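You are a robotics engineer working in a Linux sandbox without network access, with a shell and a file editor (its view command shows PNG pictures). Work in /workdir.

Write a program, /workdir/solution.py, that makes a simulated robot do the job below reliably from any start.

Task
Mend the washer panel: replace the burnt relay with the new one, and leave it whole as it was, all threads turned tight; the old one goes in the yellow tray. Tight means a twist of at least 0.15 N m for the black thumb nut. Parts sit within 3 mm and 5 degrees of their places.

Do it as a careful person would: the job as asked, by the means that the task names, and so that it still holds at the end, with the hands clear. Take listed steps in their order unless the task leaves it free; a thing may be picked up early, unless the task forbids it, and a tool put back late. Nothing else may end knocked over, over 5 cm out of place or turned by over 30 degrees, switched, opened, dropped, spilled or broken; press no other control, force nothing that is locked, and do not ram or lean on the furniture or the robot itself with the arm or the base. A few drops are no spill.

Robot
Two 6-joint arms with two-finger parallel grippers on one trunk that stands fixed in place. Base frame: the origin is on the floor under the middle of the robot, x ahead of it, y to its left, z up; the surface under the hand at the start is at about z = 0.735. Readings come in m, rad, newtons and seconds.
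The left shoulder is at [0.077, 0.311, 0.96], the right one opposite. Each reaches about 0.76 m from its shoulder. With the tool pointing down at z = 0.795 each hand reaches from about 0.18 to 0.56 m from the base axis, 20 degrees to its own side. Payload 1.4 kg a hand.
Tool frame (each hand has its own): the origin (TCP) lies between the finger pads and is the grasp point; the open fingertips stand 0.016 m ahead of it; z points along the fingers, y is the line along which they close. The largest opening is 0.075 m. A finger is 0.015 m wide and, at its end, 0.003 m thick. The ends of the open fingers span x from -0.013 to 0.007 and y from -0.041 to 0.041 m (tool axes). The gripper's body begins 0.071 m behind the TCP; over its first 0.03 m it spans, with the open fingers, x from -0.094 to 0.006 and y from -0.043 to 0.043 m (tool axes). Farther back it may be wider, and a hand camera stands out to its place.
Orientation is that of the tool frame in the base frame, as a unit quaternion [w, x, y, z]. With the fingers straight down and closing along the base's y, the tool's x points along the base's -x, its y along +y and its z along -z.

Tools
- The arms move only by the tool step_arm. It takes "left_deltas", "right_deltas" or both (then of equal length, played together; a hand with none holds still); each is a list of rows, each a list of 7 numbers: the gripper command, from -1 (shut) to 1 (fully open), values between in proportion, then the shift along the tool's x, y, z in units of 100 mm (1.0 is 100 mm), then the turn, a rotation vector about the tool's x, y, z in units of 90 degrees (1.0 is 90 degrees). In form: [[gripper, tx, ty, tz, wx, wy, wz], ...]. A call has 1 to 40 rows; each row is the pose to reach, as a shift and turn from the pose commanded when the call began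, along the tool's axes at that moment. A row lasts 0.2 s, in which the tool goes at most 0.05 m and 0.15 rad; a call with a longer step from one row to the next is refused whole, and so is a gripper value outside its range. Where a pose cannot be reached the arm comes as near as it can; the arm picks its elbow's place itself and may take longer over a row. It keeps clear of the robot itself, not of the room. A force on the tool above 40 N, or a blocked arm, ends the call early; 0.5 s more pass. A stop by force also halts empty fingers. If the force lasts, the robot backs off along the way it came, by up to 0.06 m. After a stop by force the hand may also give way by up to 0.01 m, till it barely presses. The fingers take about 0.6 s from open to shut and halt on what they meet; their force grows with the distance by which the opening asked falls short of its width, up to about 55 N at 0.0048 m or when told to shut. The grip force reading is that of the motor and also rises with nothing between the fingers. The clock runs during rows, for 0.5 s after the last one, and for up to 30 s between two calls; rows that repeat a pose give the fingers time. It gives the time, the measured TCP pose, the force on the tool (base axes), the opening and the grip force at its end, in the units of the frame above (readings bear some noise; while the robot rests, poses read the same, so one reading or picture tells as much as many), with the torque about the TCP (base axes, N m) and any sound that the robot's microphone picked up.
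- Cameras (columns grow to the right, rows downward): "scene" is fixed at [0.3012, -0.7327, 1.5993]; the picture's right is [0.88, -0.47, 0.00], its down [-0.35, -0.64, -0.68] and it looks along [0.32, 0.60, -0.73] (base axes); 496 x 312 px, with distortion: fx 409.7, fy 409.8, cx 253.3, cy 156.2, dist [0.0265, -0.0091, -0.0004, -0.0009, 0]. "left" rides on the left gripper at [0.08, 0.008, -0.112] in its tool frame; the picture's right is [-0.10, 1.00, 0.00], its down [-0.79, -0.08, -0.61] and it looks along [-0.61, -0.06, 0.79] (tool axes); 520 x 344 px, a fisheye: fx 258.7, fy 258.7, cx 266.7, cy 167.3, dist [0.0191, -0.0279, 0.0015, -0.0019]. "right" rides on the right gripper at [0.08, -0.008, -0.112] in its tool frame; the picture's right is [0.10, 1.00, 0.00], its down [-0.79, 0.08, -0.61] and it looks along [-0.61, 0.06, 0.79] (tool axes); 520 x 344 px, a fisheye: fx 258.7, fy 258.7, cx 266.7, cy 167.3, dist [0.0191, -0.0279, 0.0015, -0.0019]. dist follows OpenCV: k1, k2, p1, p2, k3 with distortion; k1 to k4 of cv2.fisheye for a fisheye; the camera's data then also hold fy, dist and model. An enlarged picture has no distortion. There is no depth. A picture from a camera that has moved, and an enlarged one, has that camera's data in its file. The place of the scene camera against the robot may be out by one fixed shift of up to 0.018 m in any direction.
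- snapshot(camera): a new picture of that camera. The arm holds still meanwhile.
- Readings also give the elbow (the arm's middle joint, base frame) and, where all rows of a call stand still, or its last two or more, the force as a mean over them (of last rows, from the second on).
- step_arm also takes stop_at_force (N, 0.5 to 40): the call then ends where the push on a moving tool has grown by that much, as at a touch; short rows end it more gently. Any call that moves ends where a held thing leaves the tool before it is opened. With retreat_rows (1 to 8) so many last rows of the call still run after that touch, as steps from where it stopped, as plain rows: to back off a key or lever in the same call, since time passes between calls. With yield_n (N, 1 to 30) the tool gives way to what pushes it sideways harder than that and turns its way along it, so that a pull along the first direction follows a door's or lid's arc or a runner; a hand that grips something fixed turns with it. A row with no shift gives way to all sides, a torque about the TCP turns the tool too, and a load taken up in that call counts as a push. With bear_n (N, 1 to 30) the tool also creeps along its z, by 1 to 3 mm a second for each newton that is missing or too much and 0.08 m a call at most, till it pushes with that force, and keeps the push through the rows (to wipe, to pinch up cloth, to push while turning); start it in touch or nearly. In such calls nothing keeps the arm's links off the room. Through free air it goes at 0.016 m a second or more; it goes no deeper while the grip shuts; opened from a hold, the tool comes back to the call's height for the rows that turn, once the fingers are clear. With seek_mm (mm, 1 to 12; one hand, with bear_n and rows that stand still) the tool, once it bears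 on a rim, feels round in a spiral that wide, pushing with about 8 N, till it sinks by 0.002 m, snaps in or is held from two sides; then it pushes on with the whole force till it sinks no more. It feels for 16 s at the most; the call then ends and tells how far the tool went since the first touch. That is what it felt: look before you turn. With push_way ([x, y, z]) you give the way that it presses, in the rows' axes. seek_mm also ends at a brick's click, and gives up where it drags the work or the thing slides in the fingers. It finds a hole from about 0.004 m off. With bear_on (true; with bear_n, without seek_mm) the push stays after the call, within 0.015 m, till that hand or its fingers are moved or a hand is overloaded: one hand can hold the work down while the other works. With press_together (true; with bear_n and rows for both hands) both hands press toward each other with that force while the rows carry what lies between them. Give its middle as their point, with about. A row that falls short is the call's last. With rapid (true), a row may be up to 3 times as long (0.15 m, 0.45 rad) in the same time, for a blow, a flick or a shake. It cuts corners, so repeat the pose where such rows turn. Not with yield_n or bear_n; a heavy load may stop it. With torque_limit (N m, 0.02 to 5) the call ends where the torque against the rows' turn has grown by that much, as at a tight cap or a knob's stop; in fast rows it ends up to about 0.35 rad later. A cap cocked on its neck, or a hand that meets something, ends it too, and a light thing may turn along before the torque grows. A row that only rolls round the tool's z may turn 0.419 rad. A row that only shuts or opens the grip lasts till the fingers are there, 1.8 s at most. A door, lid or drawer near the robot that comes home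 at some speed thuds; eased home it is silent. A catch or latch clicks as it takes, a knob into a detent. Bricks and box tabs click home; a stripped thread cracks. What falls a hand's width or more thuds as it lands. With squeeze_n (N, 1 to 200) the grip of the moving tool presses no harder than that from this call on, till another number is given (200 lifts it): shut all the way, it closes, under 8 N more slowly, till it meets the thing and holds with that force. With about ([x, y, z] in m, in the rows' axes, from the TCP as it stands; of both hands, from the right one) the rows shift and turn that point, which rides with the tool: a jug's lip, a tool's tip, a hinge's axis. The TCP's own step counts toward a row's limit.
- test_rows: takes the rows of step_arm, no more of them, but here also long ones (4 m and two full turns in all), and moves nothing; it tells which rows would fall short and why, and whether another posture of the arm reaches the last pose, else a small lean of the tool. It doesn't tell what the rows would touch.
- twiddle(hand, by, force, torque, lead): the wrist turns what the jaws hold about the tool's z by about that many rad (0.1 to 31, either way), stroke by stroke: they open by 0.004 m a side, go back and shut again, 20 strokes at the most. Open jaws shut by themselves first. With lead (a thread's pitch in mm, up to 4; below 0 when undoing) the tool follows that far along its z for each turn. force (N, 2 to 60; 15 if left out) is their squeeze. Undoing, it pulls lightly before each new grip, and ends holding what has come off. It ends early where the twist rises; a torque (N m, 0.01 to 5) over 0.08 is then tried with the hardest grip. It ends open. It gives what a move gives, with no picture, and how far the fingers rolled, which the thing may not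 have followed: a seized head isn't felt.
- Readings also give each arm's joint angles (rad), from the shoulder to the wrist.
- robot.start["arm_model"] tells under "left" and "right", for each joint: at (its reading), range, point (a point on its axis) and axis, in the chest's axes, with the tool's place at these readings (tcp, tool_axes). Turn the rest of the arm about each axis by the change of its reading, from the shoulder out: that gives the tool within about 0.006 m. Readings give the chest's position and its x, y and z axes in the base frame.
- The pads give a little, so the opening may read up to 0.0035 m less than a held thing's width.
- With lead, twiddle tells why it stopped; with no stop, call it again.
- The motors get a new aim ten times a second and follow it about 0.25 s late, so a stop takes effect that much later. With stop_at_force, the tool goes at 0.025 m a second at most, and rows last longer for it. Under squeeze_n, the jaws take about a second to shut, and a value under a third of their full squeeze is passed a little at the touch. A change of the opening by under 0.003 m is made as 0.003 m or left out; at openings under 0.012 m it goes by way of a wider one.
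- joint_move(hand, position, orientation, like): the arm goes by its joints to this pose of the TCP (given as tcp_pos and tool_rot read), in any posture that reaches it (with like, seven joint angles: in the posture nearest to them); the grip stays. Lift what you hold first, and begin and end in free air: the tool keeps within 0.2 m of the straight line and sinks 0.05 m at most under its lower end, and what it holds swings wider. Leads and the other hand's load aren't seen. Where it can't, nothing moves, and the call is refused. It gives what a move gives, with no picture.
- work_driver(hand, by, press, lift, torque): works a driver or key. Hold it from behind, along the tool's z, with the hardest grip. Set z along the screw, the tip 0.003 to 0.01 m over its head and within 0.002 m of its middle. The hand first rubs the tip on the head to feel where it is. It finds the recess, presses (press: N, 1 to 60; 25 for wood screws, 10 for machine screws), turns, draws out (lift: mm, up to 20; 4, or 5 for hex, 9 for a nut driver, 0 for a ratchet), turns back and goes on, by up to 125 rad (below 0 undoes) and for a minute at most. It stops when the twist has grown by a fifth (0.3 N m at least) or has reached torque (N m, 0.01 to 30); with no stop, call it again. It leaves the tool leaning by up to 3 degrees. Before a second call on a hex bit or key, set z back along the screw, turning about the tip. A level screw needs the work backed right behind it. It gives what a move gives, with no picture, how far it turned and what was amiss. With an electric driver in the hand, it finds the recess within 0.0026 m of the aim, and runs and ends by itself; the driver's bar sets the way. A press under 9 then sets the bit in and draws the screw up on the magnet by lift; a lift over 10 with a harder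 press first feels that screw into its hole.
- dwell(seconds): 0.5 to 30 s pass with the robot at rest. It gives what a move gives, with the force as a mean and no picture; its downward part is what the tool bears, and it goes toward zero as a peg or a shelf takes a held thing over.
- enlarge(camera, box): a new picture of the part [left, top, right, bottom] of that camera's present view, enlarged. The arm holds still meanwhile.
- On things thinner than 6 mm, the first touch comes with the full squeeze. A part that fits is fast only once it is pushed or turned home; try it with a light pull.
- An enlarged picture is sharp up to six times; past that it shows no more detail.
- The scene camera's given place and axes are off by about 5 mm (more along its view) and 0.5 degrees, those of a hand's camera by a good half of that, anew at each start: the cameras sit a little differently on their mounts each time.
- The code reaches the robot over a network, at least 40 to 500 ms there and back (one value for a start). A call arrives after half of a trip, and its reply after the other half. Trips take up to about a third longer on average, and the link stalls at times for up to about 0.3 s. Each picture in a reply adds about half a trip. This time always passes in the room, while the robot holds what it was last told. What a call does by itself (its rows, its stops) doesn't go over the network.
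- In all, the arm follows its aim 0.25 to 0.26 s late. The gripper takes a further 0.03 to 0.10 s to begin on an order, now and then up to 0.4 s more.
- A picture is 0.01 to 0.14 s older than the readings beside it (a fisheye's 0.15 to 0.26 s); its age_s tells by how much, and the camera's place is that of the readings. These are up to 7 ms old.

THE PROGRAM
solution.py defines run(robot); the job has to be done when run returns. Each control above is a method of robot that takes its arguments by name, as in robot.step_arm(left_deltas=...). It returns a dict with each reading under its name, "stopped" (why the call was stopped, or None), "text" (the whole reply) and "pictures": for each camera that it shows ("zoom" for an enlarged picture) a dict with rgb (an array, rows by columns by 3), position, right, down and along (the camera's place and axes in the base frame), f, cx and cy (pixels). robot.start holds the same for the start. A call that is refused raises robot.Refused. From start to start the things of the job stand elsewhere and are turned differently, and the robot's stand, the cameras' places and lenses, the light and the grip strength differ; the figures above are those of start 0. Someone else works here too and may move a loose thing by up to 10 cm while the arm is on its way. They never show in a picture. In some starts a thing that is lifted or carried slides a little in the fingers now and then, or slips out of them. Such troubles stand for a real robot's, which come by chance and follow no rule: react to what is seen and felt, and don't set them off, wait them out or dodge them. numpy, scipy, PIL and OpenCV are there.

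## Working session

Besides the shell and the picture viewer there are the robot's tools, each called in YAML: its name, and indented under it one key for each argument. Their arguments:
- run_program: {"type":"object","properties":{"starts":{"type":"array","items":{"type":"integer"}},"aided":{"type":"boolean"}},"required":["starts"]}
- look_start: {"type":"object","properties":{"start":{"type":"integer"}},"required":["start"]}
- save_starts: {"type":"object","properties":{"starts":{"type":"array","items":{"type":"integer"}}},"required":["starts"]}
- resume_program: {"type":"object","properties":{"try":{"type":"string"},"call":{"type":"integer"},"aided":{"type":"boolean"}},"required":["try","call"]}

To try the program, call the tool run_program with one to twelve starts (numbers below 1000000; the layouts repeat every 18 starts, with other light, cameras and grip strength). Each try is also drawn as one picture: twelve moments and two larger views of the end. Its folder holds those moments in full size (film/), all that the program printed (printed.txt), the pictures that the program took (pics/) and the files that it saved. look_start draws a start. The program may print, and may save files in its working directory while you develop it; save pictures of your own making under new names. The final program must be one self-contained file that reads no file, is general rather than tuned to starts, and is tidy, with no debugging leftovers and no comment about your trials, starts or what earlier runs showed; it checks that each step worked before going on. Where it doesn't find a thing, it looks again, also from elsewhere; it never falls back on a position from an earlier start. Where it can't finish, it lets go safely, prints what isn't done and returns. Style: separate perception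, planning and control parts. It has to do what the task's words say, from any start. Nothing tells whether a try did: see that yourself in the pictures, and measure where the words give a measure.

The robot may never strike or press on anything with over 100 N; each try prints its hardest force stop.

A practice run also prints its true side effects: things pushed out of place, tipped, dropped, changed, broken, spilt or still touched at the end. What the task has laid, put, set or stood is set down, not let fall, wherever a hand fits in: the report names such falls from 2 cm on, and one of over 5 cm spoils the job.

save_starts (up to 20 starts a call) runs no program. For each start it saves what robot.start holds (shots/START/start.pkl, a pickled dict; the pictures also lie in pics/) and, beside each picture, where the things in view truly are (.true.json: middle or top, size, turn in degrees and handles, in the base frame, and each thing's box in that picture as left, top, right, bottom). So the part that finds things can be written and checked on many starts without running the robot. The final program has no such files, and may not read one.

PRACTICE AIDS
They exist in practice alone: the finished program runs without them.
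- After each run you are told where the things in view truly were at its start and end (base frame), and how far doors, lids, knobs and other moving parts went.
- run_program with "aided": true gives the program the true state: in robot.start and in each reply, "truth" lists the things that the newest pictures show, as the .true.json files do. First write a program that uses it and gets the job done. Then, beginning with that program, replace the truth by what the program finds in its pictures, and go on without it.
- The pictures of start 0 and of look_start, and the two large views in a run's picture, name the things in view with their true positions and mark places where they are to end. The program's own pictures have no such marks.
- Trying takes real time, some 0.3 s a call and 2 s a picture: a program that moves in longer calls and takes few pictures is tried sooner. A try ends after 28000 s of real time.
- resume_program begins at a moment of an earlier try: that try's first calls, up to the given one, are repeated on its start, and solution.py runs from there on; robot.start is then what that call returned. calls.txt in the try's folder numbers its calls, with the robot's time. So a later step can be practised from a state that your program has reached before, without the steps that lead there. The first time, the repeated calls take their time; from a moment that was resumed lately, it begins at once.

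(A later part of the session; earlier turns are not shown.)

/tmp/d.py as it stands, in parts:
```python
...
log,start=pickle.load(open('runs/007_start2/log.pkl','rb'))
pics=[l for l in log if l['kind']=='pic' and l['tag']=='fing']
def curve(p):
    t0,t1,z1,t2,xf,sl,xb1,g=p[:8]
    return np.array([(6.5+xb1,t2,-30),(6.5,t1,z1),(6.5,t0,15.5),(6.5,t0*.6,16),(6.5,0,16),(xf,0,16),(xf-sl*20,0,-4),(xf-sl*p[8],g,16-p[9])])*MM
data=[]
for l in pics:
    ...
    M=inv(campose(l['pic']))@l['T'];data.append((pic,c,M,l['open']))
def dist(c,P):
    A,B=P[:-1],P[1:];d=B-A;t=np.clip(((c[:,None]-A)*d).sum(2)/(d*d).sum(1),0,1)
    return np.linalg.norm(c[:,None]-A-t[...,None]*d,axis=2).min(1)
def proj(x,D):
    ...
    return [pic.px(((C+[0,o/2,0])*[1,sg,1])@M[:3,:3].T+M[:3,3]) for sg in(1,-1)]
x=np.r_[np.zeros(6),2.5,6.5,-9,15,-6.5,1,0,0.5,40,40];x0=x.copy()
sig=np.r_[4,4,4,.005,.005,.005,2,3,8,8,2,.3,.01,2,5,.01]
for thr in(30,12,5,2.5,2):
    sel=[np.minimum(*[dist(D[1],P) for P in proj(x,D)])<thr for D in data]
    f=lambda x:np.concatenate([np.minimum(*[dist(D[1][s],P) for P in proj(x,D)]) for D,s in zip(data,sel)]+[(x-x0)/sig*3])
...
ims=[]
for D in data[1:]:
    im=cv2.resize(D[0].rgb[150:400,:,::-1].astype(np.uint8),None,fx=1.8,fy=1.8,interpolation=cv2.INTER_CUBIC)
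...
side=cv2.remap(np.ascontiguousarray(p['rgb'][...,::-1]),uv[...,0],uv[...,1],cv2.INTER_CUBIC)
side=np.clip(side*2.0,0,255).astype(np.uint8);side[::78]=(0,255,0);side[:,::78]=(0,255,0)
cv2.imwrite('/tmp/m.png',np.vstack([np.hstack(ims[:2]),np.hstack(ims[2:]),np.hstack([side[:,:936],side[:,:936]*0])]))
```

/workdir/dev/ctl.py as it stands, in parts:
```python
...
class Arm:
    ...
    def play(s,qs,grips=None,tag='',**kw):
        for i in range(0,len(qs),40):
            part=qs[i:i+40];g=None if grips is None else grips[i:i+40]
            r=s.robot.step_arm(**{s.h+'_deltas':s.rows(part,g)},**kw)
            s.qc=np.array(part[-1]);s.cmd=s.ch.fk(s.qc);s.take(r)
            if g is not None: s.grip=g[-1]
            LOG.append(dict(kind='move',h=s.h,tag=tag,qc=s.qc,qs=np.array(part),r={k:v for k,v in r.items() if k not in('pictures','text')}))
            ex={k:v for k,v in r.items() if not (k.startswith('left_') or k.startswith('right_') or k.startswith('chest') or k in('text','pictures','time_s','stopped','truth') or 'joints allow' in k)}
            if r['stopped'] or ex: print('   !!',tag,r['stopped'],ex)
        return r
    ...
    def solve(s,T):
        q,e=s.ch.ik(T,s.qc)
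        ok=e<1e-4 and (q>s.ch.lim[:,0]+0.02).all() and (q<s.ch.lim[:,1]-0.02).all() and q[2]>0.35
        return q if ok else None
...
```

View /tmp/m.png

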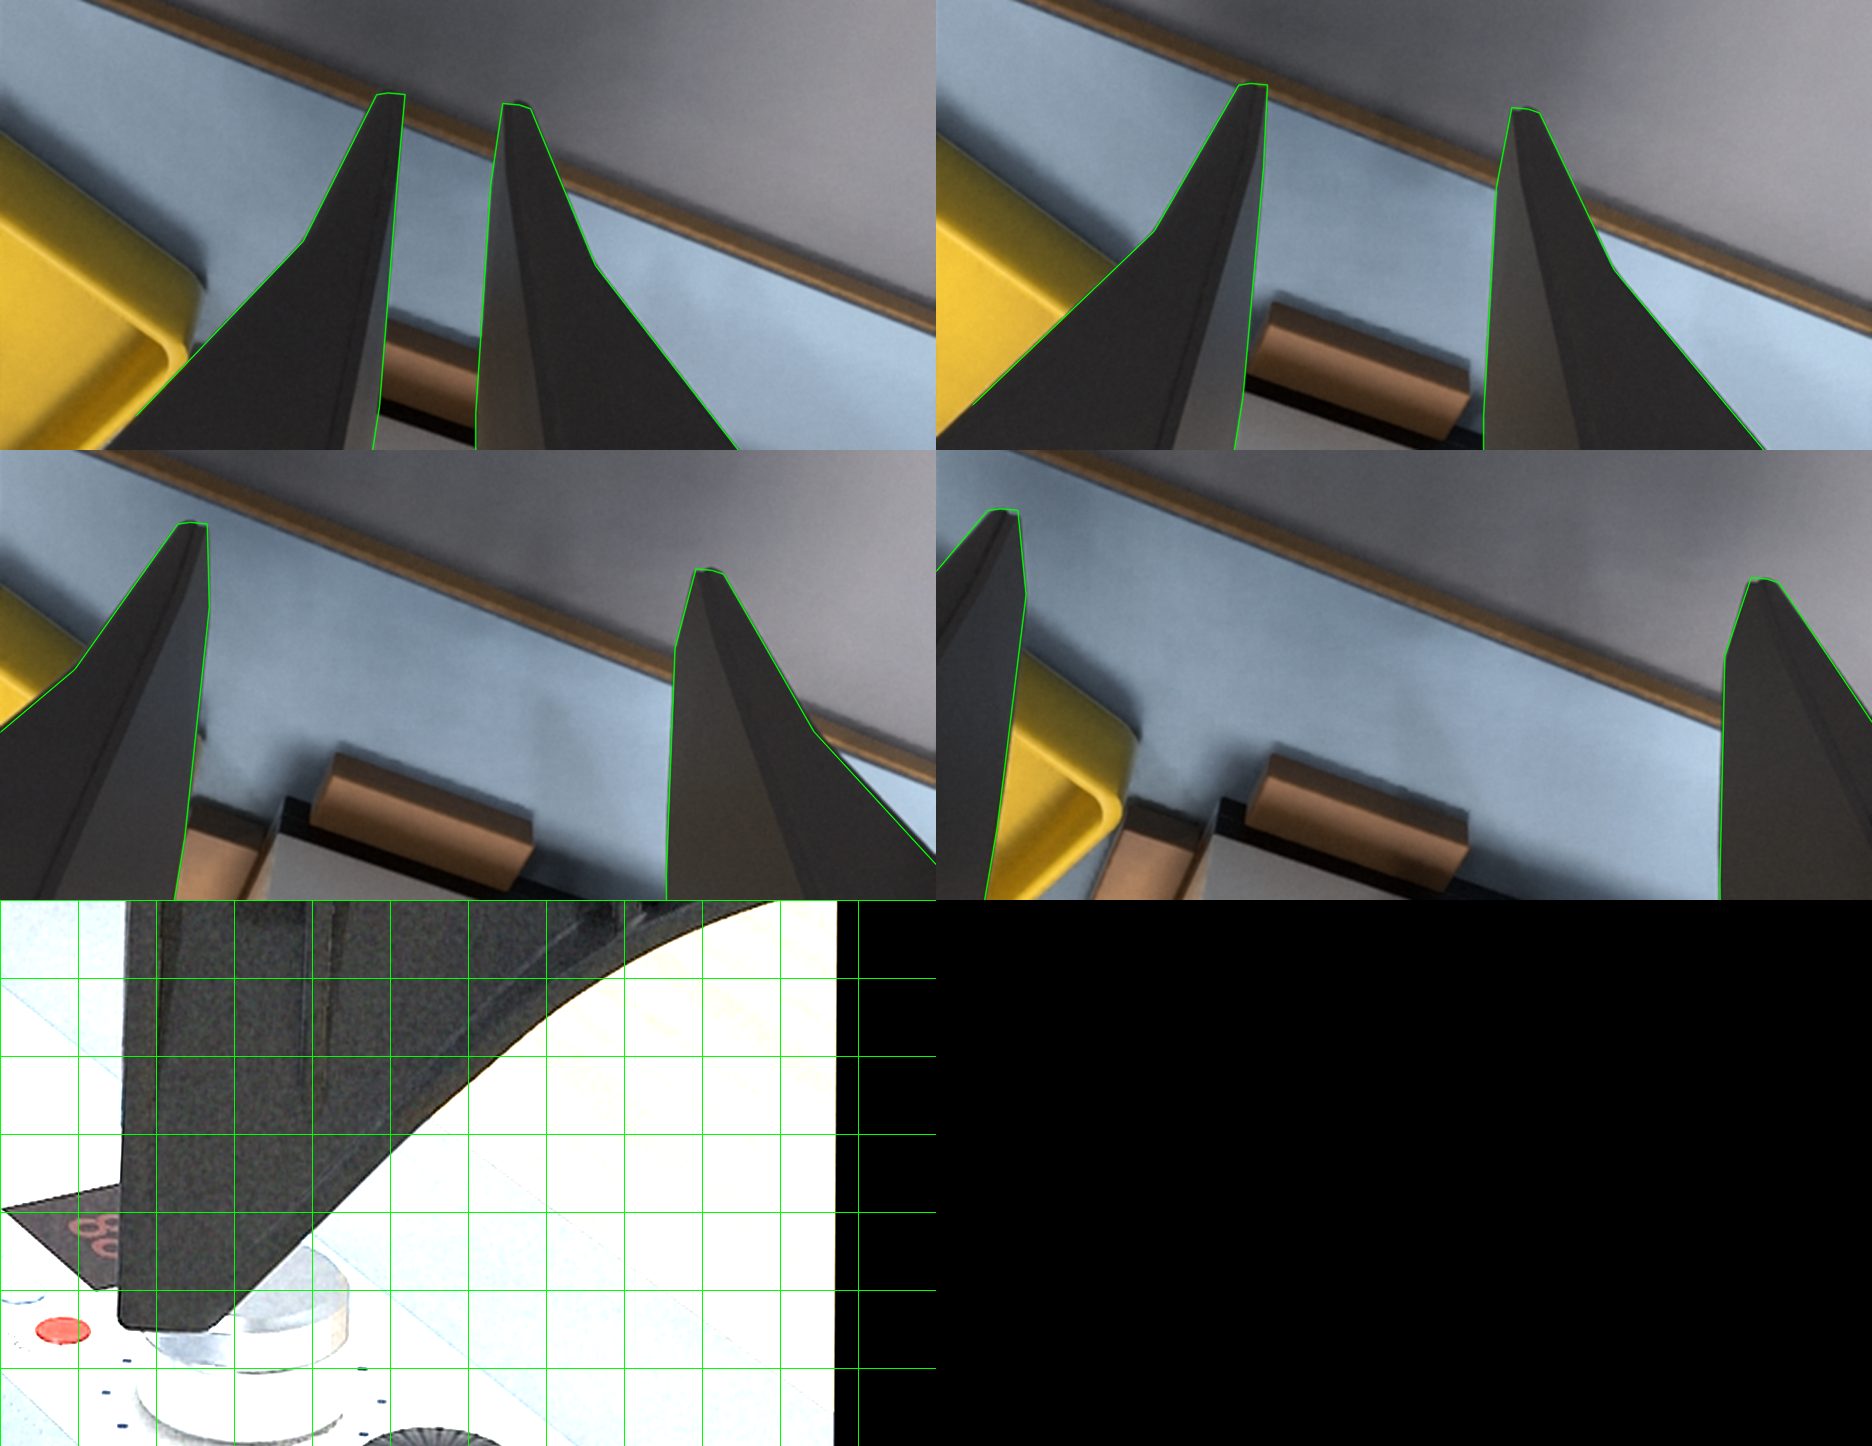

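```bash
cd /workdir; python3 - <<'E'
s=open('/tmp/d.py').read()
a=s.index('def curve');b=s.index('data=[]')
s=s[:a]+'''def curve(p):
    t0,t1,z1,t2,g0,g1,g2,xb1,xb2,sl=p[:10]
    return np.array([(6.5+xb2,t2,-25),(6.5+xb1,t1,z1),(6.5,t0,14.7),(6.1,t0-.7,15.7),(6.1,g0,15.7),(-5.5,g0,16),(-5.5-sl*15,g1,1),(-5.5-sl*30,g2,-14)])*MM
'''+s[b:]
s=s.replace("l['tag']=='fing']","l['tag']=='fing'][1:]").replace("data[1:]","data")
s=s.replace("2.5,6.5,-9,15,-6.5,1,0,0.5,40,40]","2.8,7.5,-8,16,0,0,0,0,0,1]").replace("4,4,4,.005,.005,.005,2,3,8,8,2,.3,.01,2,5,.01","4,4,4,.003,.0003,.003,2,3,8,8,1,1,2,2,2,.05")
s=s.replace("def dist(c,P):","def dist(c,P,ends=False):").replace("    return np.linalg.norm(c[:,None]-A-t[...,None]*d,axis=2).min(1)","    D=np.linalg.norm(c[:,None]-A-t[...,None]*d,axis=2);m=D.min(1)\n    if ends: m[((t[:,0]<=0)&(D.argmin(1)==0))|((t[:,-1]>=1)&(D.argmin(1)==len(A)-1))]=99\n    return m").replace("sel=[np.minimum(*[dist(D[1],P)","sel=[np.minimum(*[dist(D[1],P,True)")
s=s.replace(",np.hstack([side[:,:936],side[:,:936]*0])","")
open('/tmp/d.py','w').write(s)
E
python3 /tmp/d.py
```

```text
[ 3.348 -2.365 -0.809  0.013 -0.     0.002  3.074  8.669  2.821 16.257 -0.137 -1.316  1.525 -6.    -5.438  1.084] 13.05093217550449
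[ 3.491 -2.844 -1.829  0.005 -0.     0.009  2.952  7.956 -7.411 16.178  0.001 -0.257  1.722 -2.272 -4.026  1.019] 5.172068279931729
[ 3.554 -2.95  -2.058  0.005 -0.     0.009  2.711  7.869 -8.514 15.915 -0.024  0.233  1.503 -1.933 -3.519  0.992] 1.4871969770049267
[ 3.486 -2.957 -1.895  0.005 -0.     0.009  2.688  7.9   -8.822 15.708  0.011  0.301  1.449 -1.902 -3.266  0.979] 0.8561922187699315
[ 3.431 -2.959 -1.76   0.004 -0.     0.009  2.675  7.925 -9.069 15.485  0.033  0.313  1.417 -1.849 -2.993  0.969] 0.7625970279428218
[[-0.9947  0.0509 -0.0895  0.0067]
 [-0.1021 -0.3736  0.9219 -0.7   ]
 [ 0.0134  0.9262  0.3768 -0.3243]
 [ 0.      0.      0.      1.    ]] 2462.4
```

View /tmp/m.png

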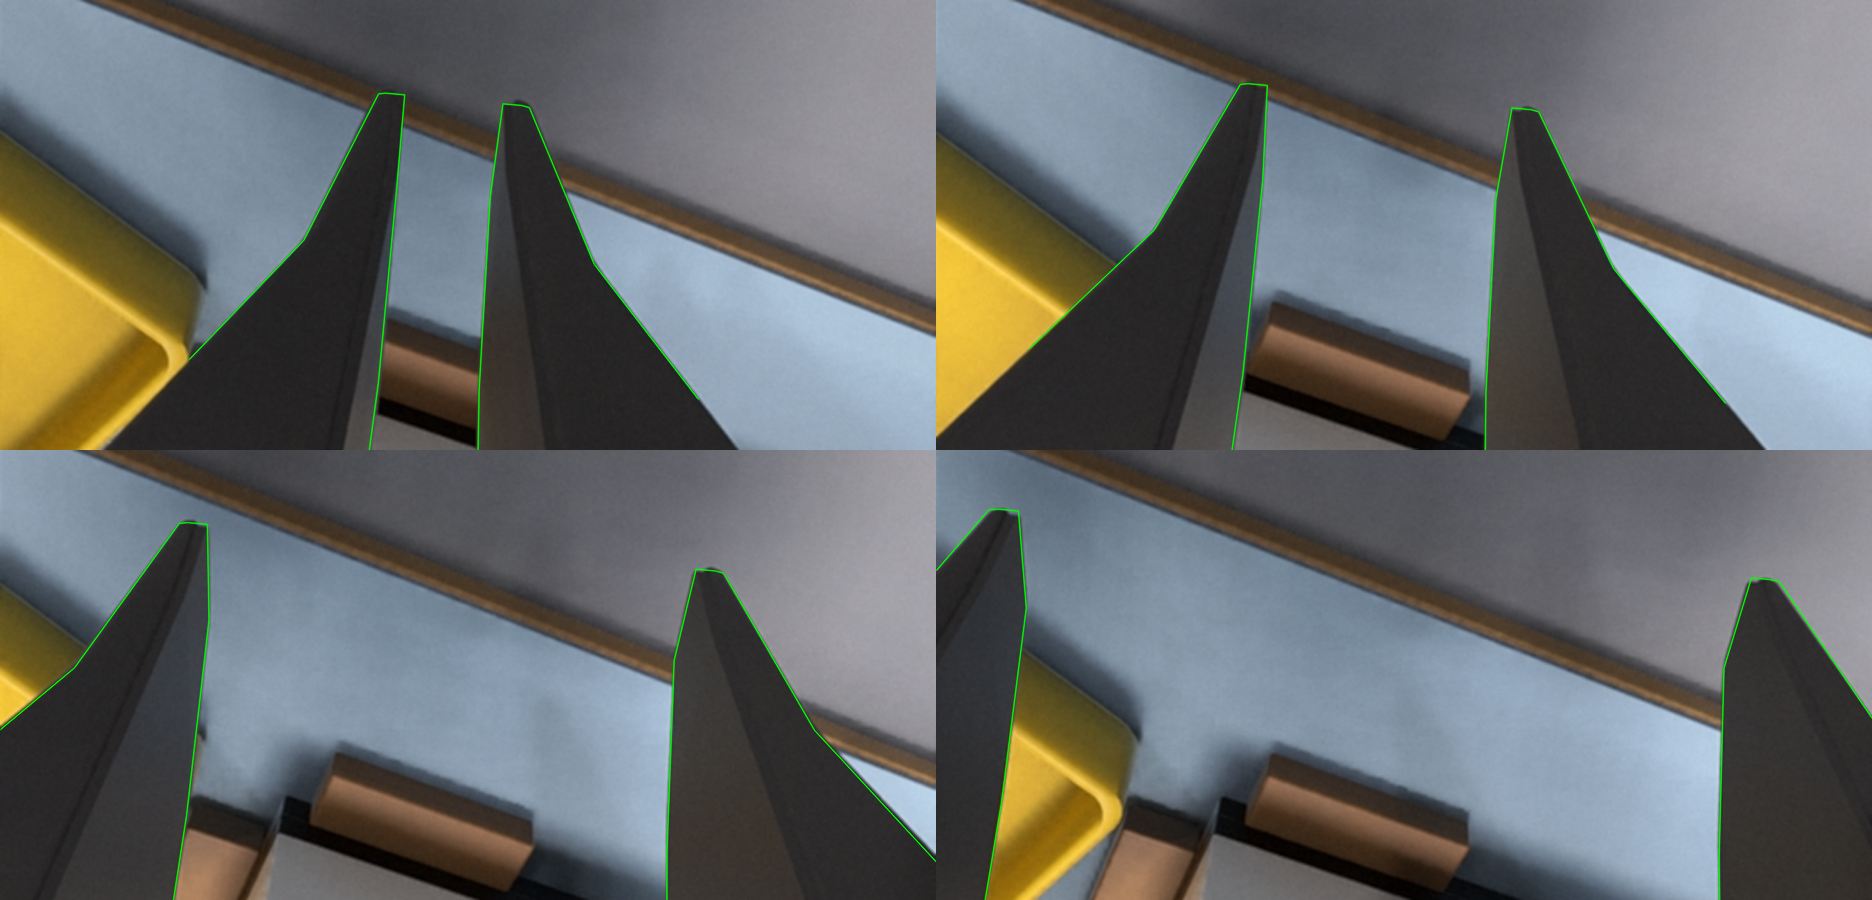

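```bash
mkdir -p /workdir/src && cd /workdir/src && cat > a_head.py <<'E'
"""Mend the washer panel: take it apart, swap the relay and put it together again.

Places are in the kit board's frame: the origin lies on the bench under the middle of the
panel, x points away from the robot, y to its left and z up. The hand cameras give each
hand's true pose in that frame by matching the edges of a shape model of the kit.
"""
import copy

import cv2
import numpy as np
from scipy.ndimage import gaussian_filter1d
from scipy.spatial import ConvexHull
from scipy.spatial.transform import Rotation

MM = 0.001
DEG = np.pi / 180
UP = np.array([0.0, 0.0, 1.0])


class Trouble(Exception):
    """A step did not work."""


# ======================================================================================
# Geometry
# ======================================================================================

def rotation(vector):
    return Rotation.from_rotvec(vector).as_matrix()


def turn_of(matrix):
    return Rotation.from_matrix(matrix).as_rotvec()


def pose(matrix=None, place=None):
    T = np.eye(4)
    if matrix is not None:
        T[:3, :3] = matrix
    if place is not None:
        T[:3, 3] = place
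    return T


def inverse(T):
    return pose(T[:3, :3].T, -T[:3, :3].T @ T[:3, 3])


def carry(T, points):
    return np.asarray(points) @ T[:3, :3].T + T[:3, 3]


def twist(x):
    return pose(rotation(x[3:]), x[:3])


def upright(place, yaw=0.0):
    return pose(rotation(UP * yaw), place)


def shifted(T, by):
    return pose(T[:3, :3], T[:3, 3] + by)


def nudged(T, x):
    """T moved by x[:3] and turned about its own origin by x[3:], both in the outer axes."""
    return pose(rotation(x[3:]) @ T[:3, :3], T[:3, 3] + x[:3])


def gap(target, T):
    """The nudge that takes T to the target."""
    return np.r_[target[:3, 3] - T[:3, 3], turn_of(target[:3, :3] @ T[:3, :3].T)]


def yaw_of(T):
    return np.arctan2(T[1, 0] - T[0, 1], T[0, 0] + T[1, 1])


def tilt_of(T):
    return np.arccos(np.clip(T[2, 2], -1, 1))


def wrap(angle, period=2 * np.pi):
    return (angle + period / 2) % period - period / 2


def skew(v):
    return np.array([[0, -v[2], v[1]], [v[2], 0, -v[0]], [-v[1], v[0], 0]])


def squared(matrix):
    u, _, vt = np.linalg.svd(matrix)
    return u @ vt


E
cat > b_shapes.py <<'E'
# ======================================================================================
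# Shapes of the kit and the gripper (mm)
# ======================================================================================

class Solid:
    """A convex lump of one colour. The edges of a dull one are not matched."""

    def __init__(self, corners, colour, dull=False, name=''):
        self.points = np.array(corners, float) * MM
        self.colour = np.array(colour, float)
        self.dull = dull
        self.name = name
        hull = ConvexHull(self.points)
        planes, face = np.unique(np.round(hull.equations, 7) + 0.0, axis=0, return_inverse=True)
        self.normals, self.offsets = planes[:, :3], planes[:, 3]
        self.edges = np.array([
            [*np.delete(triangle, k), face[i], face[j]]
            for i, triangle in enumerate(hull.simplices)
            for k, j in enumerate(hull.neighbors[i])
            if i < j and self.normals[face[i]] @ self.normals[face[j]] < 0.9999])
        self.crease = (self.normals[self.edges[:, 2]] * self.normals[self.edges[:, 3]]).sum(1) < 0.8

    def moved(self, T):
        other = copy.copy(self)
        other.points = carry(T, self.points)
        other.normals = self.normals @ T[:3, :3].T
        other.offsets = self.offsets - other.normals @ T[:3, 3]
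        return other


def placed(solids, T):
    return [solid.moved(T) for solid in solids]


def box(xs, ys, zs, colour, **more):
    return Solid([(x, y, z) for x in xs for y in ys for z in zs], colour, **more)


def drum(x, y, rings, colour, sides=32, **more):
    angles = np.arange(sides) * 2 * np.pi / sides
    return Solid([(x + r * np.cos(a), y + r * np.sin(a), z) for r, z in rings for a in angles], colour, **more)


MAT = (125, 132, 150)
BLACK = (35, 35, 38)
BROWN = (150, 108, 72)
STEEL = (190, 193, 198)

BOARD = [box((-80, 80), (-335, 335), (0, 8), (130, 95, 60), dull=True),
         box((-79, 79), (-334, 334), (8, 9), (140, 175, 215), name='board'),
         box((-25, 25), (200, 260), (9, 15), (235, 175, 200), name='pad'),
         box((-76, -60), (175, 285), (9, 9.2), (225, 225, 220), name='label'),
         *[box((-20, 20), (136 * s, 150 * s), (9, 17), BROWN, name='end') for s in (-1, 1)],
         *[box((30 * r, 42 * r), (90 * s, 130 * s), (9, 17), BROWN, name='blk') for r in (-1, 1) for s in (-1, 1)]]
HOUSING = [box((-29, 29), (-135, 135), (9, 21), (35, 42, 52), name='housing')]
FASCIA = [box((-29, 29), (-135, 135), (0, 24), (235, 237, 238), name='fascia'),
          box((-4, 20), (-25, 9), (24, 24.2), (45, 42, 45), name='display'),
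          *[drum(-15, y, [(4.5, 24), (4.5, 24.5)], (125, 155, 200), name='btn') for y in (40, 25, 10, -5, -20)],
          drum(-15, -35, [(4.5, 24), (4.5, 24.5)], (205, 55, 50), name='red')]
NUT = [drum(0, 0, [(12.4, 5), (12.4, 13), (10.5, 14)], BLACK, name='nut'), drum(0, 0, [(8, 0), (8, 5)], BLACK, name='collar')]
KNOB = [drum(0, 0, [(16, 0), (16, 17), (15, 18)], STEEL, name='knob')]

FINGER_TIP = [(6.1, 0, 15.7), (6.1, 2, 15.7), (6.5, 0, 14.7), (6.5, 2.7, 14.7), (-5.5, 0, 16), (-5.5, 2, 16),
              (6, 0.3, -9), (4.7, 7.9, -9), (-29.7, 0.8, -9), (-29.7, 5, -9)]
FINGER_ROOT = [(6, 0.3, -9), (4.7, 7.9, -9), (-29.7, 0.8, -9), (-29.7, 5, -9),
               (6, 3, -52), (6, 30, -52), (-72, 3, -52), (-72, 20, -52)]
FINGERS = {side: [Solid([(x, side * y, z) for x, y, z in corners], BLACK, dull=dull)
                  for corners, dull in ((FINGER_TIP, False), (FINGER_ROOT, True))] for side in (-1, 1)}
PALM = box((-94, 10), (-75, 75), (-110, -50), BLACK, dull=True)


def gripper(opening):
    """The gripper's solids in the tool's frame."""
    return [PALM] + [solid.moved(pose(None, [0, side * opening / 2, 0]))
                     for side, solids in FINGERS.items() for solid in solids]


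E
cat > c_edges.py <<'E'
# ======================================================================================
# Perception: matching shapes to pictures (all in the camera's frame)
# ======================================================================================

class Picture:
    """An enlarged, hence undistorted, picture."""

    def __init__(self, data):
        self.rgb = data['rgb'].astype(np.float32)
        self.f = data['f']
        self.centre = np.array([data['cx'], data['cy']])
        self.size = np.array(self.rgb.shape[1::-1])
        self.camera = camera_pose(data)

    def pixels(self, points):
        return points[..., :2] / points[..., 2:] * self.f + self.centre

    def rays(self, pixels):
        return np.c_[(pixels - self.centre) / self.f, np.ones(len(pixels))]

    def colours(self, pixels):
        pixels = pixels.astype(np.float32)
        return cv2.remap(self.rgb, pixels[..., 0], pixels[..., 1], cv2.INTER_LINEAR,
                         borderMode=cv2.BORDER_REPLICATE)


def camera_pose(data):
    return pose(squared(np.array([data['right'], data['down'], data['along']]).T), data['position'])


def cast(solids, rays):
    """Depth, index of the solid (-1 for none) and face normal that each ray meets."""
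    depth, which, normal = np.full(len(rays), np.inf), np.full(len(rays), -1), np.zeros((len(rays), 3))
    for i, solid in enumerate(solids):
        z = solid.points[:, 2:]
        if z.max() < 0.01:
            continue
        near = np.arange(len(rays))
        if z.min() > 0.01:
            seen = solid.points[:, :2] / z
            near = near[((rays[:, :2] >= seen.min(0)) & (rays[:, :2] <= seen.max(0))).all(1)]
        if not len(near):
            continue
        slope = rays[near] @ solid.normals.T
        t = -solid.offsets / np.where(np.abs(slope) < 1e-12, 1e-12, slope)
        entries = np.where(slope < 0, t, -np.inf)
        face, entry = entries.argmax(1), entries.max(1)
        hit = (entry <= np.where(slope < 0, np.inf, t).min(1)) & (entry > 0) & (entry < depth[near])
        near = near[hit]
        depth[near], which[near], normal[near] = entry[hit], i, solid.normals[face[hit]]
    return depth, which, normal


def shade(solids, which, normal, up):
    colours = np.array([solid.colour for solid in solids] + [MAT])
    return colours[which] * np.where(which < 0, 1, 0.68 + 0.32 * (normal @ up))[:, None]


def outline(picture, solids, others, up, step=7.0):
    """Points on the solids' visible edges, their normals in the picture and the colour step there."""
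    points, ways, owner, eid = [np.zeros((0, 3))], [np.zeros((0, 3))], [np.zeros(0, int)], [np.zeros(0, int)]
    for i, solid in enumerate(solids):
        if solid.dull:
            continue
        front = solid.offsets[solid.edges[:, 2:]] > 0
        shown = (front[:, 0] != front[:, 1]) | (front[:, 0] & solid.crease)
        a, b = solid.points[solid.edges[shown, 0]], solid.points[solid.edges[shown, 1]]
        if not len(a):
            continue
        length = np.linalg.norm(b - a, axis=1) * picture.f / np.maximum((a[:, 2] + b[:, 2]) / 2, 0.12)
        ends = np.cumsum(length)
        marks = np.arange(step / 2, ends[-1], step)
        k = np.searchsorted(ends, marks)
        points.append(b[k] + (a - b)[k] * ((ends[k] - marks) / length[k])[:, None])
        ways.append((b - a)[k])
        owner.append(np.full(len(k), i))
        eid.append(np.flatnonzero(shown)[k])
    points, ways, owner, eid = np.vstack(points), np.vstack(ways), np.concatenate(owner), np.concatenate(eid)
    pixels = picture.pixels(points)
    keep = (points[:, 2] > 0.04) & ((pixels > 4) & (pixels < picture.size - 5)).all(1)
    points, ways, owner, pixels, eid = points[keep], ways[keep], owner[keep], pixels[keep], eid[keep]
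    along = ways[:, :2] - points[:, :2] / points[:, 2:] * ways[:, 2:]
    normals = along[:, ::-1] * [-1, 1] / (np.linalg.norm(along, axis=1)[:, None] + 1e-12)
    probes = pixels + np.array([-2.5, -0.15, 0.15, 2.5])[:, None, None] * normals
    everything = solids + others
    depth, which, faces = cast(everything, picture.rays(probes.reshape(-1, 2)))
    colour = shade(everything, which, faces, up).reshape(4, -1, 3)
    behind = depth.reshape(4, -1)[1:3] - points[:, 2]
    seen = ((which.reshape(4, -1)[1:3] == owner) & (behind < MM)).any(0) & (behind.min(0) > -MM)
    steps = np.linalg.norm(np.diff(colour, axis=0), axis=2)
    keep = seen & (steps[0] < 25) & (steps[1] > 40) & (steps[2] < 25)
    outline.last = dict(own=owner[keep], eid=eid[keep])
    return points[keep], normals[keep], (colour[2] - colour[1])[keep]


def find_edges(picture, pixels, normals, jumps, reach):
    """How far along each normal the expected colour step lies, and how well it shows (0 to 1)."""
    offsets = np.arange(-reach - 4, reach + 4.1)
    line = pixels[:, None] + offsets[None, :, None] * normals[:, None]
    aside = (normals[:, ::-1] * [1, -1])[:, None]
    profile = sum(picture.colours(line + k * aside) for k in range(-2, 3)) / 5
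    slope = gaussian_filter1d(profile, 1.1, axis=1, order=1)[:, 3:-3]
    offsets = offsets[4:-4]
    size = np.linalg.norm(jumps, axis=1)[:, None]
    rise = np.einsum('nrc,nc->nr', slope, jumps / size)
    before, here, after = rise[:, :-2], rise[:, 1:-1], rise[:, 2:]
    likeness = here / (np.linalg.norm(slope[:, 1:-1], axis=2) + 1e-6)
    strength = np.clip(here / (0.12 * size), 0, 1)
    peak = (here >= before) & (here > after) & (likeness > 0.55) & (here > 2) & (strength > 0.25)
    score = peak * strength * likeness * np.exp(-0.5 * (offsets / reach) ** 2)
    best = np.arange(len(pixels)), score.argmax(1)
    a, b, c = before[best], here[best], after[best]
    found = score[best] > 0
    distance = offsets[best[1]] + 0.5 * (a - c) / np.minimum(a - 2 * b + c, -1e-6)
    return distance * found, strength[best] * found


class Match:
    """A fitted pose; count edge points, a share of all that should show, agree with it."""

    def __init__(self, T, count=0, share=0.0, spread=None):
        self.pose, self.count, self.share, self.spread = T, count, share, spread


def fit_shape(pictures, solids, T, others, up, freedom, reaches=(10, 6, 3, 3), pivot=None, step=7.0):
    """Refine the pose T of a shape. Freedom is how far it may stray along and about the pivot's axes."""
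    pivot = np.eye(4) if pivot is None else pivot
    prior, moved = np.diag(1 / np.array(freedom, float) ** 2), np.zeros(6)
    for reach in reaches:
        shape, frame, rows = placed(solids, T), T @ pivot, []
        fit_shape.last = []
        for picture in pictures:
            points, normals, jumps = outline(picture, shape, others, up, step)
            if not len(points):
                continue
            span = max(3, round(reach * (picture.f / pictures[0].f) ** 0.7))
            distance, weight = find_edges(picture, picture.pixels(points), normals, jumps, span)
            pull = np.c_[normals, -(normals * points[:, :2]).sum(1) / points[:, 2]] * (picture.f / points[:, 2:])
            rows.append(np.c_[pull @ frame[:3, :3], np.cross(points - frame[:3, 3], pull) @ frame[:3, :3],
                              distance, weight, np.full(len(points), span)])
            fit_shape.last.append(dict(outline.last, X=points, g=pull, d=distance, q=weight, pic=picture, T=T, jump=jumps))
        if not rows:
            return Match(T)
        rows = np.vstack(rows)
        J, (distance, weight, span) = rows[:, :6], rows[:, 6:].T
        change = np.zeros(6)
        for width in np.geomspace(0.6, 0.15, 8):
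            trust = 0.4 * weight / (1 + ((distance - J @ change) / np.maximum(width * span, 0.7)) ** 2) ** 2
            information = J.T @ (J * trust[:, None]) + prior
            change = np.linalg.solve(information, J.T @ (trust * distance) - prior @ moved)
        moved += change
        T = frame @ twist(change) @ inverse(pivot)
    good = (weight > 0) & (np.abs(distance - J @ change) < 1.3)
    return Match(T, int(good.sum()), float(good.mean()), np.linalg.inv(information))


def sweep(picture, solids, T, others, up, frame, ranges, keep=1, blur=2.5, step=12.0):
    """Try a grid of shifts and turns in the given frame; the poses whose edges match best."""
    points, normals, jumps = outline(picture, placed(solids, T), others, up, step)
    if not len(points):
        return [T]
    soft = cv2.GaussianBlur(picture.rgb, (0, 0), blur)
    slopes = np.concatenate([cv2.Sobel(soft, -1, 1, 0), cv2.Sobel(soft, -1, 0, 1)], 2) / 8
    slopes /= np.linalg.norm(slopes, axis=2, keepdims=True) + 3
    jumps = jumps / np.linalg.norm(jumps, axis=1)[:, None]
    wanted = np.c_[normals[:, :1] * jumps, normals[:, 1:] * jumps].astype(np.float32)
    cells = np.stack(np.meshgrid(*[np.arange(np.size(r)) for r in ranges], indexing='ij'), -1).reshape(-1, 6)
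    grid = np.stack([np.atleast_1d(r)[c] for r, c in zip(ranges, cells.T)], 1).astype(float)
    local, scores = carry(inverse(frame), points), []
    for part in np.array_split(grid, len(grid) // 500 + 1):
        tried = carry(frame, local @ rotation(part[:, 3:]).transpose(0, 2, 1) + part[:, None, :3])
        pixels = np.rint(picture.pixels(tried)).astype(int)
        inside = ((pixels >= 0) & (pixels < picture.size)).all(2)
        pixels = np.clip(pixels, 0, picture.size - 1)
        agreement = np.einsum('knc,nc->kn', slopes[pixels[..., 1], pixels[..., 0]], wanted)
        scores.append((np.maximum(agreement, 0) ** 2 * inside).mean(1))
    scores, poses = np.concatenate(scores), []
    for _ in range(keep):
        best = scores.argmax()
        poses.append(frame @ twist(grid[best]) @ inverse(frame) @ T)
        scores[np.abs(cells - cells[best]).max(1) <= 2] = -1
    return poses


E
cat > e_model.py <<'E'
# ======================================================================================
# Planning: arm kinematics and their calibration
# ======================================================================================

JOINTS = [0, 1, 3, 4, 5, 6]          # the six that move, among the seven read


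class Chain:
    """The arm as its motors read it, in the robot's base frame."""

    def __init__(self, start, side):
        model, chest = start['arm_model'][side], np.array(start['chest position'])
        self.rest = np.array(model['at'])[JOINTS]
        self.limits = np.array(model['range'])[JOINTS]
        self.points = np.array(model['point'])[JOINTS] + chest
        axes = np.array(model['axis'])[JOINTS]
        self.axes = axes / np.linalg.norm(axes, axis=1)[:, None]
        self.skews = [skew(axis) for axis in self.axes]
        self.tool = pose(squared(np.array(model['tool_axes']).T), np.array(model['tcp']) + chest)

    def forward(self, q):
        """The tool's pose and the Jacobian."""
        R, t, points, axes = np.eye(3), np.zeros(3), [], []
        for point, axis, K, angle in zip(self.points, self.axes, self.skews, q - self.rest):
            points.append(R @ point + t)
            axes.append(R @ axis)
            turn = np.eye(3) + np.sin(angle) * K + (1 - np.cos(angle)) * K @ K
            t = t + R @ (point - turn @ point)
            R = R @ turn
        T, axes = pose(R, t) @ self.tool, np.array(axes)
        return T, np.vstack([np.cross(axes, T[:3, 3] - np.array(points)).T, axes.T])


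def solve_joints(forward, target, q):
    """Joint angles near q that give the target pose, or None."""
    q = np.array(q, float)
    for _ in range(25):
        T, J = forward(q)
        error = gap(target, T)
        if np.abs(error).max() < 1e-5:
            return q
        change = np.linalg.solve(J.T @ J + 1e-6 * np.eye(6), J.T @ error)
        q += change * min(1, 0.4 / np.abs(change).max())
    return None


class Calibration:
    """Kalman filter for where the tool truly is in the board's frame.

    The state holds the joints' offsets, the shift and turn of the arm's foot, the play of
    each joint, and a local remainder that is forgotten as the arm moves on.
    """
    OFFSET, FOOT, PLAY, LOCAL = (slice(6 * k, 6 * k + 6) for k in range(4))
    LOCAL_SPREAD = np.array([0.8 * MM] * 3 + [0.004] * 3)
    PLAY_WIDTH = np.array([0.004, 0.002, 0.002, 0.002, 0.002, 0.002])

    def __init__(self, chain, base, q):
        self.chain, self.base, self.q = chain, base, q
        self.slack = np.zeros(6)
        self.state = np.zeros(24)
        self.state[self.PLAY] = [-0.003, 0, 0, 0, -0.001, -0.001]
        self.spread = np.diag(np.r_[[0.02, 0.02, 0.02, 0.05, 0.05, 0.06], [0.015] * 3, [0.01, 0.01, 0.03],
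                                    [0.002] * 6, self.LOCAL_SPREAD] ** 2)

    def follow(self, q):
        """Take note that the motors have gone to q."""
        self.slack = np.clip(self.slack + (q - self.q) / self.PLAY_WIDTH, -1, 1)
        kept = np.ones(24)
        kept[self.LOCAL] = np.exp(-np.linalg.norm((q - self.q) * [3, 3, 3, 2, 2, 1]))
        self.state *= kept
        self.spread *= np.outer(kept, kept)
        self.spread[self.LOCAL, self.LOCAL] += np.diag(self.LOCAL_SPREAD ** 2 * (1.02 - kept[-1] ** 2))
        self.q = q

    def forward(self, q):
        x = self.state
        T, J = self.chain.forward(q + x[self.OFFSET] + x[self.PLAY] * self.slack)
        base = twist(x[self.FOOT]) @ self.base
        return nudged(base @ T, x[self.LOCAL]), np.vstack([base[:3, :3] @ J[:3], base[:3, :3] @ J[3:]])

    def _sensitivity(self):
        T, J = self.forward(self.q)
        foot = np.eye(6)
        foot[:3, 3:] = -skew(T[:3, 3])
        return T, np.hstack([J, foot, J * self.slack, np.eye(6)])

    def doubt(self):
        """How far off the tool's place and its turn may be."""
        _, H = self._sensitivity()
        variance = np.diag(H @ self.spread @ H.T)
        return np.sqrt(variance[:3].max()), np.sqrt(variance[3:].max())

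    def learn(self, seen, spread):
        """Take in a seen tool pose with its covariance, in the board's axes."""
        before = self.state.copy()
        for _ in range(3):
            T, H = self._sensitivity()
            gain = self.spread @ H.T @ np.linalg.inv(H @ self.spread @ H.T + spread)
            self.state = before + gain @ (gap(seen, T) + H @ (self.state - before))
        self.spread -= gain @ H @ self.spread
        self.spread = (self.spread + self.spread.T) / 2


E
cat > g_arm.py <<'E'
# ======================================================================================
# Control: one arm
# ======================================================================================

FULL_OPENING = 0.075
STIFFNESS = np.array([80.0, 80.0, 80.0, 10.0, 10.0, 10.0])       # N m per rad of each joint


class Arm:
    """Moves by joint commands that make up for the joints' friction and softness."""

    def __init__(self, robot, side):
        self.robot, self.side = robot, side
        self.chain = Chain(robot.start, side)
        self.calibration = None
        self.friction = np.array([0.006, 0.026, 0.016, 0.010, 0.011, 0.011])     # rad of command
        self.width = FULL_OPENING
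        self.read(robot.start)
        self.command = self.q.copy()
        self.camera_data = robot.start['pictures'][side]
        self.mount = inverse(camera_pose(self.camera_data)) @ self.chain.forward(self.q)[0]

    def read(self, reply):
        q = np.array(reply[f'{self.side}_joint angles'])[JOINTS]
        T, J = self.chain.forward(q)
        miss = np.array(reply[f'{self.side}_tcp_pos']) - T[:3, 3]
        self.q = q + J[:3].T @ np.linalg.solve(J[:3] @ J[:3].T + 0.02 * np.eye(3), miss)
        self.opening = reply[f'{self.side}_opening']
        self.force = np.array(reply.get(f'{self.side}_mean force', reply[f'{self.side}_ft_force']))
        self.torque = np.array(reply[f'{self.side}_torque'])
        self.reply = reply
        if self.calibration:
            self.calibration.follow(self.q)

    @property
    def tool(self):
        return self.calibration.forward(self.q)[0]

    def joints_for(self, target, near=None):
        q = solve_joints(self.calibration.forward, target, self.q if near is None else near)
        if q is None or not self.within_limits(q, 0.03):
            raise Trouble(f'the {self.side} hand cannot reach {target[:3, 3].round(3)}')
        return q

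    def within_limits(self, q, margin):
        low, high = self.chain.limits.T
        return bool((q > low + margin).all() and (q < high - margin).all() and q[2] > 0.3 + margin)

    def play(self, commands, widths=None, **options):
        """Send joint commands as rows, adding rows where a step would be too long."""
        widths = [self.width] * len(commands) if widths is None else widths
        low, high = self.chain.limits.T
        low = np.maximum(low + 0.005, [-9, -9, 0.3, -9, -9, -9])
        steps, last = [], self.command
        for q, width in zip(commands, widths):
            q = np.clip(q, low, high - 0.005)
            move = gap(self.chain.forward(q)[0], self.chain.forward(last)[0])
            count = int(max(np.linalg.norm(move[:3]) / 0.044, np.linalg.norm(move[3:]) / 0.14)) + 1
            steps += [(last + (q - last) * (k + 1) / count, width) for k in range(count)]
            last = q
        for first in range(0, len(steps), 40):
            origin, rows = inverse(self.chain.forward(self.command)[0]), []
            for q, width in steps[first:first + 40]:
                row = origin @ self.chain.forward(q)[0]
                rows.append([float(v) for v in (np.clip(2 * width / FULL_OPENING - 1, -1, 1), *row[:3, 3] * 10,
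                                                *turn_of(row[:3, :3]) / (np.pi / 2))])
            reply = self.robot.step_arm(**{f'{self.side}_deltas': rows}, **options)
            self.command, self.width = q, width
            self.read(reply)
            if reply['stopped']:
                print('   STOPPED', reply['stopped'])

    def lead(self, path, start=None):
        """Commands that run ahead of a joint path by the friction of the joints that move."""
        moves = np.diff([self.q if start is None else start, *path], axis=0)
        return np.array(path) + self.friction * np.clip(moves / 0.0004, -1, 1)

    def follow(self, path, **options):
        """Go along a joint path and come to rest at its end with the motors relaxed."""
        before, commands = self.q, self.lead(path)
        end, ahead = path[-1], commands[-1] - path[-1]
        self.play([*commands, commands[-1], commands[-1], end + 0.3 * ahead], **options)
        sliding = (np.abs(ahead) > 0.99 * self.friction) & (np.abs(end - before) > 0.02)
        self.friction += 0.2 * sliding * np.clip((end - self.q) * np.sign(ahead), -0.005, 0.005)

    def swing(self, q, pace=0.03):
        """Go straight in joint space, easing in and out."""
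        move = gap(self.chain.forward(q)[0], self.chain.forward(self.q)[0])
        count = int(1.5 * max(np.linalg.norm(move[:3]) / pace, np.abs(q - self.q).max() / (3 * pace))) + 2
        self.follow([self.q + (q - self.q) * s for s in eased(count)])

    def line(self, target, pace=0.01):
        """The joint path of a straight move of the tool."""
        here = self.tool
        move = gap(target, here)
        count = int(1.5 * max(np.linalg.norm(move[:3]) / pace, np.linalg.norm(move[3:]) / (4 * pace))) + 2
        path = [self.q]
        for s in eased(count):
            path.append(self.joints_for(nudged(here, move * s), path[-1]))
        return path[1:]

    def glide(self, target, pace=0.01):
        self.follow(self.line(target, pace))

    def trim(self, target, point, tolerance, height=1.5 * MM, tries=8):
        """Bring a point of the tool to its place in the target by short pushes on single joints."""
        goal, boost = carry(target, point), np.zeros(6)
        for _ in range(tries):
            T, J = self.calibration.forward(self.q)
            J = np.vstack([J[:3] - skew(T[:3, :3] @ point) @ J[3:], J[3:]])
            error = np.r_[goal - carry(T, point), gap(target, T)[3:]]
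            flat, turn = np.linalg.norm(error[:2]), np.linalg.norm(error[3:])
            if flat < tolerance and abs(error[2]) < height and turn < 0.025:
                return True
            coarse = flat > 3 * MM or abs(error[2]) > height or turn > 0.025
            used = np.array([coarse] * 3 + [True] * 3)
            weight = np.array([1, 1, 0.7 * coarse, 0.05, 0.05, 0.05])
            A = J * weight[:, None] * used
            wanted = np.linalg.solve(A.T @ A + 0.02 ** 2 * np.eye(6), A.T @ (error * weight))
            way = np.sign(wanted) * (np.abs(wanted) > [0.002, 0.002, 0.003, 0.0009, 0.0012, 0.004])
            before, push = self.q, np.abs(way) * wanted + way * (self.friction + boost)
            self.play([before + push * s for s in (0.6, 1, 1, 1, 0.3)])
            stuck = (way != 0) & ((self.q - before) * way < 0.3 * np.abs(wanted))
            boost = np.where(stuck, boost + 0.002, 0.0)
        return False

    def set_width(self, width, squeeze=None, rows=3):
        options = {} if squeeze is None else {'squeeze_n': squeeze}
        self.play([self.command] * rows, [width] * rows, **options)

    def bearing(self, q, force, point, torque=(0, 0, 0)):
        """How far the commands must lie beyond q for the tool to exert a force at a point of its own."""
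        T, J = self.calibration.forward(q)
        return J.T @ np.r_[force, np.cross(T[:3, :3] @ point, force) + torque] / STIFFNESS

    def picture(self, aim, half):
        """An enlarged picture about a point in the camera's frame; half is its half width in px."""
        data = self.camera_data
        off = np.hypot(aim[0], aim[1]) + 1e-9
        centre = np.array([data['cx'], data['cy']]) + data['f'] * np.arctan2(off, aim[2]) * aim[:2] / off
        centre = np.clip(centre, half, np.array(data['rgb'].shape[1::-1]) - half)
        frame = [int(v) for v in (*(centre - half), *(centre + half))]
        return Picture(self.robot.enlarge(camera=self.side, box=frame)['pictures']['zoom'])


def eased(count):
    s = np.arange(1, count + 1) / count
    return s * s * (3 - 2 * s)


E
cat > d_scene.py <<'E'
# ======================================================================================
# Perception: what is where
# ======================================================================================

class Part:
    """A loose thing. Its pose is in the board's frame, or in the tool's while a hand holds it."""

    def __init__(self, name, solids, home):
        self.name, self.solids, self.home = name, solids, home
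        self.pose, self.hand, self.sure = home, None, True

    def where(self):
        return self.hand.tool @ self.pose if self.hand else self.pose


class View:
    """Pictures from one pose of a hand camera."""

    def __init__(self, arm, pictures):
        self.arm, self.pictures = arm, pictures

    @property
    def board(self):
        """The board's frame in the camera's."""
        return self.arm.mount @ inverse(self.arm.tool)


class Scene:
    def __init__(self):
        self.housing = Part('housing', HOUSING, pose())
        self.fascia = Part('fascia', FASCIA, upright([0, 0, 21 * MM]))
        self.knob = Part('knob', KNOB, upright([0, -66 * MM, 45 * MM]))
        self.nuts = [Part(f'{name} nut', NUT, upright([0, y * MM, 45 * MM])) for name, y in (('left', 122), ('right', -122))]
        self.parts = [self.housing, self.fascia, self.knob, *self.nuts]

    def backdrop(self, view, without=()):
        """All solids but those of some parts, in the camera's frame."""
        board, arm = view.board, view.arm
        solids = placed(gripper(arm.opening), arm.mount) + placed(BOARD, board)
        for part in self.parts:
            if part not in without and part.pose is not None:
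                solids += placed(part.solids, board @ part.where())
        return solids

    def look(self, arm, aim=None, halves=(150, 75)):
        """Take pictures about a place (else the fingertips) and learn from them where the hand is."""
        aim = carry(arm.mount, [0, 0, 0.016]) if aim is None else carry(arm.mount @ inverse(arm.tool), aim)
        view = View(arm, [arm.picture(aim, half) for half in halves])
        return view if self.place_hand(view) else None

    def place_hand(self, view):
        arm, board = view.arm, view.board
        steady = [part for part in self.parts if part.sure and not part.hand and part.pose is not None and part.solids is not KNOB]
        marks = BOARD + [solid for part in steady for solid in placed(part.solids, part.pose)]
        others = self.backdrop(view, steady)
        del others[5:5 + len(BOARD)]
        up, tool = board[:3, 2], arm.tool
        place, turn = arm.calibration.doubt()
        best = Match(board)
        for wide in (False, True):
            guesses = [board]
            if wide or place > 3 * MM or turn > 0.02:
                tilt, roll = np.arange(-9, 9.1, 0.75) * DEG, np.arange(-8, 8.1, 2) * DEG
                guesses = sweep(view.pictures[0], marks, board, others, up, pose(None, [0, 0.03, -0.06]),
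                                [0, 0, 0, tilt, tilt, roll], keep=4)
                guesses = [fit_shape(view.pictures[:1], marks, guess, others, up, [0.02] * 3 + [0.1] * 3,
                                     (16, 10, 6), tool, 10).pose for guess in guesses]
                freedom = [0.01] * 3 + [0.05] * 3
            else:
                freedom = [3 * place] * 3 + [3 * turn] * 3
            for guess in guesses:
                match = fit_shape(view.pictures, marks, guess, others, up, freedom, (7, 4, 3, 3), tool)
                if match.share > best.share:
                    best, self.last = match, fit_shape.last
            if best.share > 0.6 and best.count > 100:
                break
        else:
            print('   lost', best.count, best.share)
            return False
        seen = inverse(best.pose) @ arm.mount
        print(f'   look {arm.side} n={best.count} share={best.share:.2f} surprise', (gap(seen, tool) * 1000).round(1), (np.sqrt(np.diag(best.spread)) * 1000).round(2))
        axes = np.kron(np.eye(2), seen[:3, :3])
        arm.calibration.learn(seen, axes @ best.spread @ axes.T)
        return True

    def mount_camera(self, arm):
        """Find the fingers in the picture, to know just where the camera sits on the hand."""
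        picture = arm.picture(carry(arm.mount, [0, 0, 0]), 85)
        solids, shifts = gripper(arm.opening), np.arange(-9, 9.1, 1) * MM
        guess = sweep(picture, solids, arm.mount, [], UP, pose(), [shifts, shifts, shifts[::2], 0, 0, 0], step=5)[0]
        match = fit_shape([picture], solids, guess, [], UP, [0.005] * 3 + [0.002, 0.0005, 0.004], step=3)
        print('   mount', arm.side, match.count, round(match.share, 2), (gap(inverse(arm.mount) @ match.pose, np.eye(4)) * 1000).round(2))
        if match.share > 0.6:
            arm.mount = match.pose
        return match.share > 0.6


E
cd /workdir; cat > dev/core.py <<'E'
import glob,pickle,time,sys,os
for _f in sorted(glob.glob('/workdir/src/[a-z]_*.py')):
    exec(compile(open(_f).read(),_f,'exec'))
np.set_printoptions(precision=4,suppress=True,linewidth=170)
class Spy:
    """counts calls and logs replies"""
    def __init__(s,robot,n=0): s._r=robot;s.start=robot.start;s.Refused=robot.Refused;s.n=n;s.log=[];s.arms={}
    def __getattr__(s,k):
        f=getattr(s._r,k)
        def g(**kw):
            r=f(**kw);s.n+=1
            ex={a:b for a,b in r.items() if not (a.startswith(('left_','right_','chest')) or a in('text','pictures','time_s','stopped','truth') or 'joints allow' in a or 'times; it has' in a)}
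            if ex or r['stopped']: print(f'   [{s.n}] {k}:',r['stopped'],ex)
            e=dict(n=s.n,kind=k,kw=kw,r={a:b for a,b in r.items() if a!='text'})
            if k=='enlarge' and kw['camera'] in s.arms:
                a=s.arms[kw['camera']];e.update(q=a.q,qc=a.command,opening=a.opening,mount=a.mount,tool=a.tool if a.calibration else None)
            s.log.append(e)
            return r
        return g
def checkpoint(spy,name,state):
    rs=[(a,a.robot,a.reply) for a in spy.arms.values()]
    for a,_,_ in rs: a.robot=None;a.reply=None
    pickle.dump((spy.n,spy.arms,state),open(f'ck_{name}.pkl','wb'))
    for a,r,p in rs: a.robot=r;a.reply=p
    print(f'== checkpoint {name} at call {spy.n}')
def restore(robot,path):
    n,arms,state=pickle.load(open(path,'rb'))
    spy=Spy(robot,n);spy.arms=arms
    for a in arms.values(): a.robot=spy
    return spy,arms,state
def save(spy): pickle.dump(spy.log,open('log.pkl','wb'))
def truth(robot,name): return [t for t in robot.start['truth'] if t['name']==name]
def tool_at(place,yaw,lean,point=(0,0,0.016)):
    R=rotation(UP*yaw)@rotation([0,-lean,0])@np.diag([-1.,1,-1])
    return pose(R,np.array(place)-R@point)
def draw(pic,infos,scale=2):
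    im=cv2.resize(pic.rgb[...,::-1].astype(np.uint8),None,fx=scale,fy=scale,interpolation=cv2.INTER_CUBIC)
    for o in infos:
        if o['pic'] is not pic: continue
        for uv,d,q in zip(pic.pixels(o['X']),o['d'],o['q']):
            c=(0,255,0) if q>0 and abs(d)<1.3 else (0,0,255) if q>0 else (255,0,255)
            cv2.circle(im,tuple(int(round(((a+.5)*scale-.5)*16)) for a in uv),int(8*scale+4),c,-1,cv2.LINE_AA,4)
    return im
def render(pic,solids,up):
    u,v=np.meshgrid(np.arange(pic.size[0]),np.arange(pic.size[1]))
    _,w,n=cast(solids,pic.rays(np.c_[u.ravel(),v.ravel()]))
    return shade(solids,w,n,up).reshape(*u.shape,3)[...,::-1].astype(np.uint8)
def ortho(pic,board,z,xr,yr,ppm=4,grid=10):
    ys=np.arange(yr[1],yr[0],-1/ppm);xs=np.arange(xr[1],xr[0],-1/ppm)
    Y,X=np.meshgrid(ys,xs)
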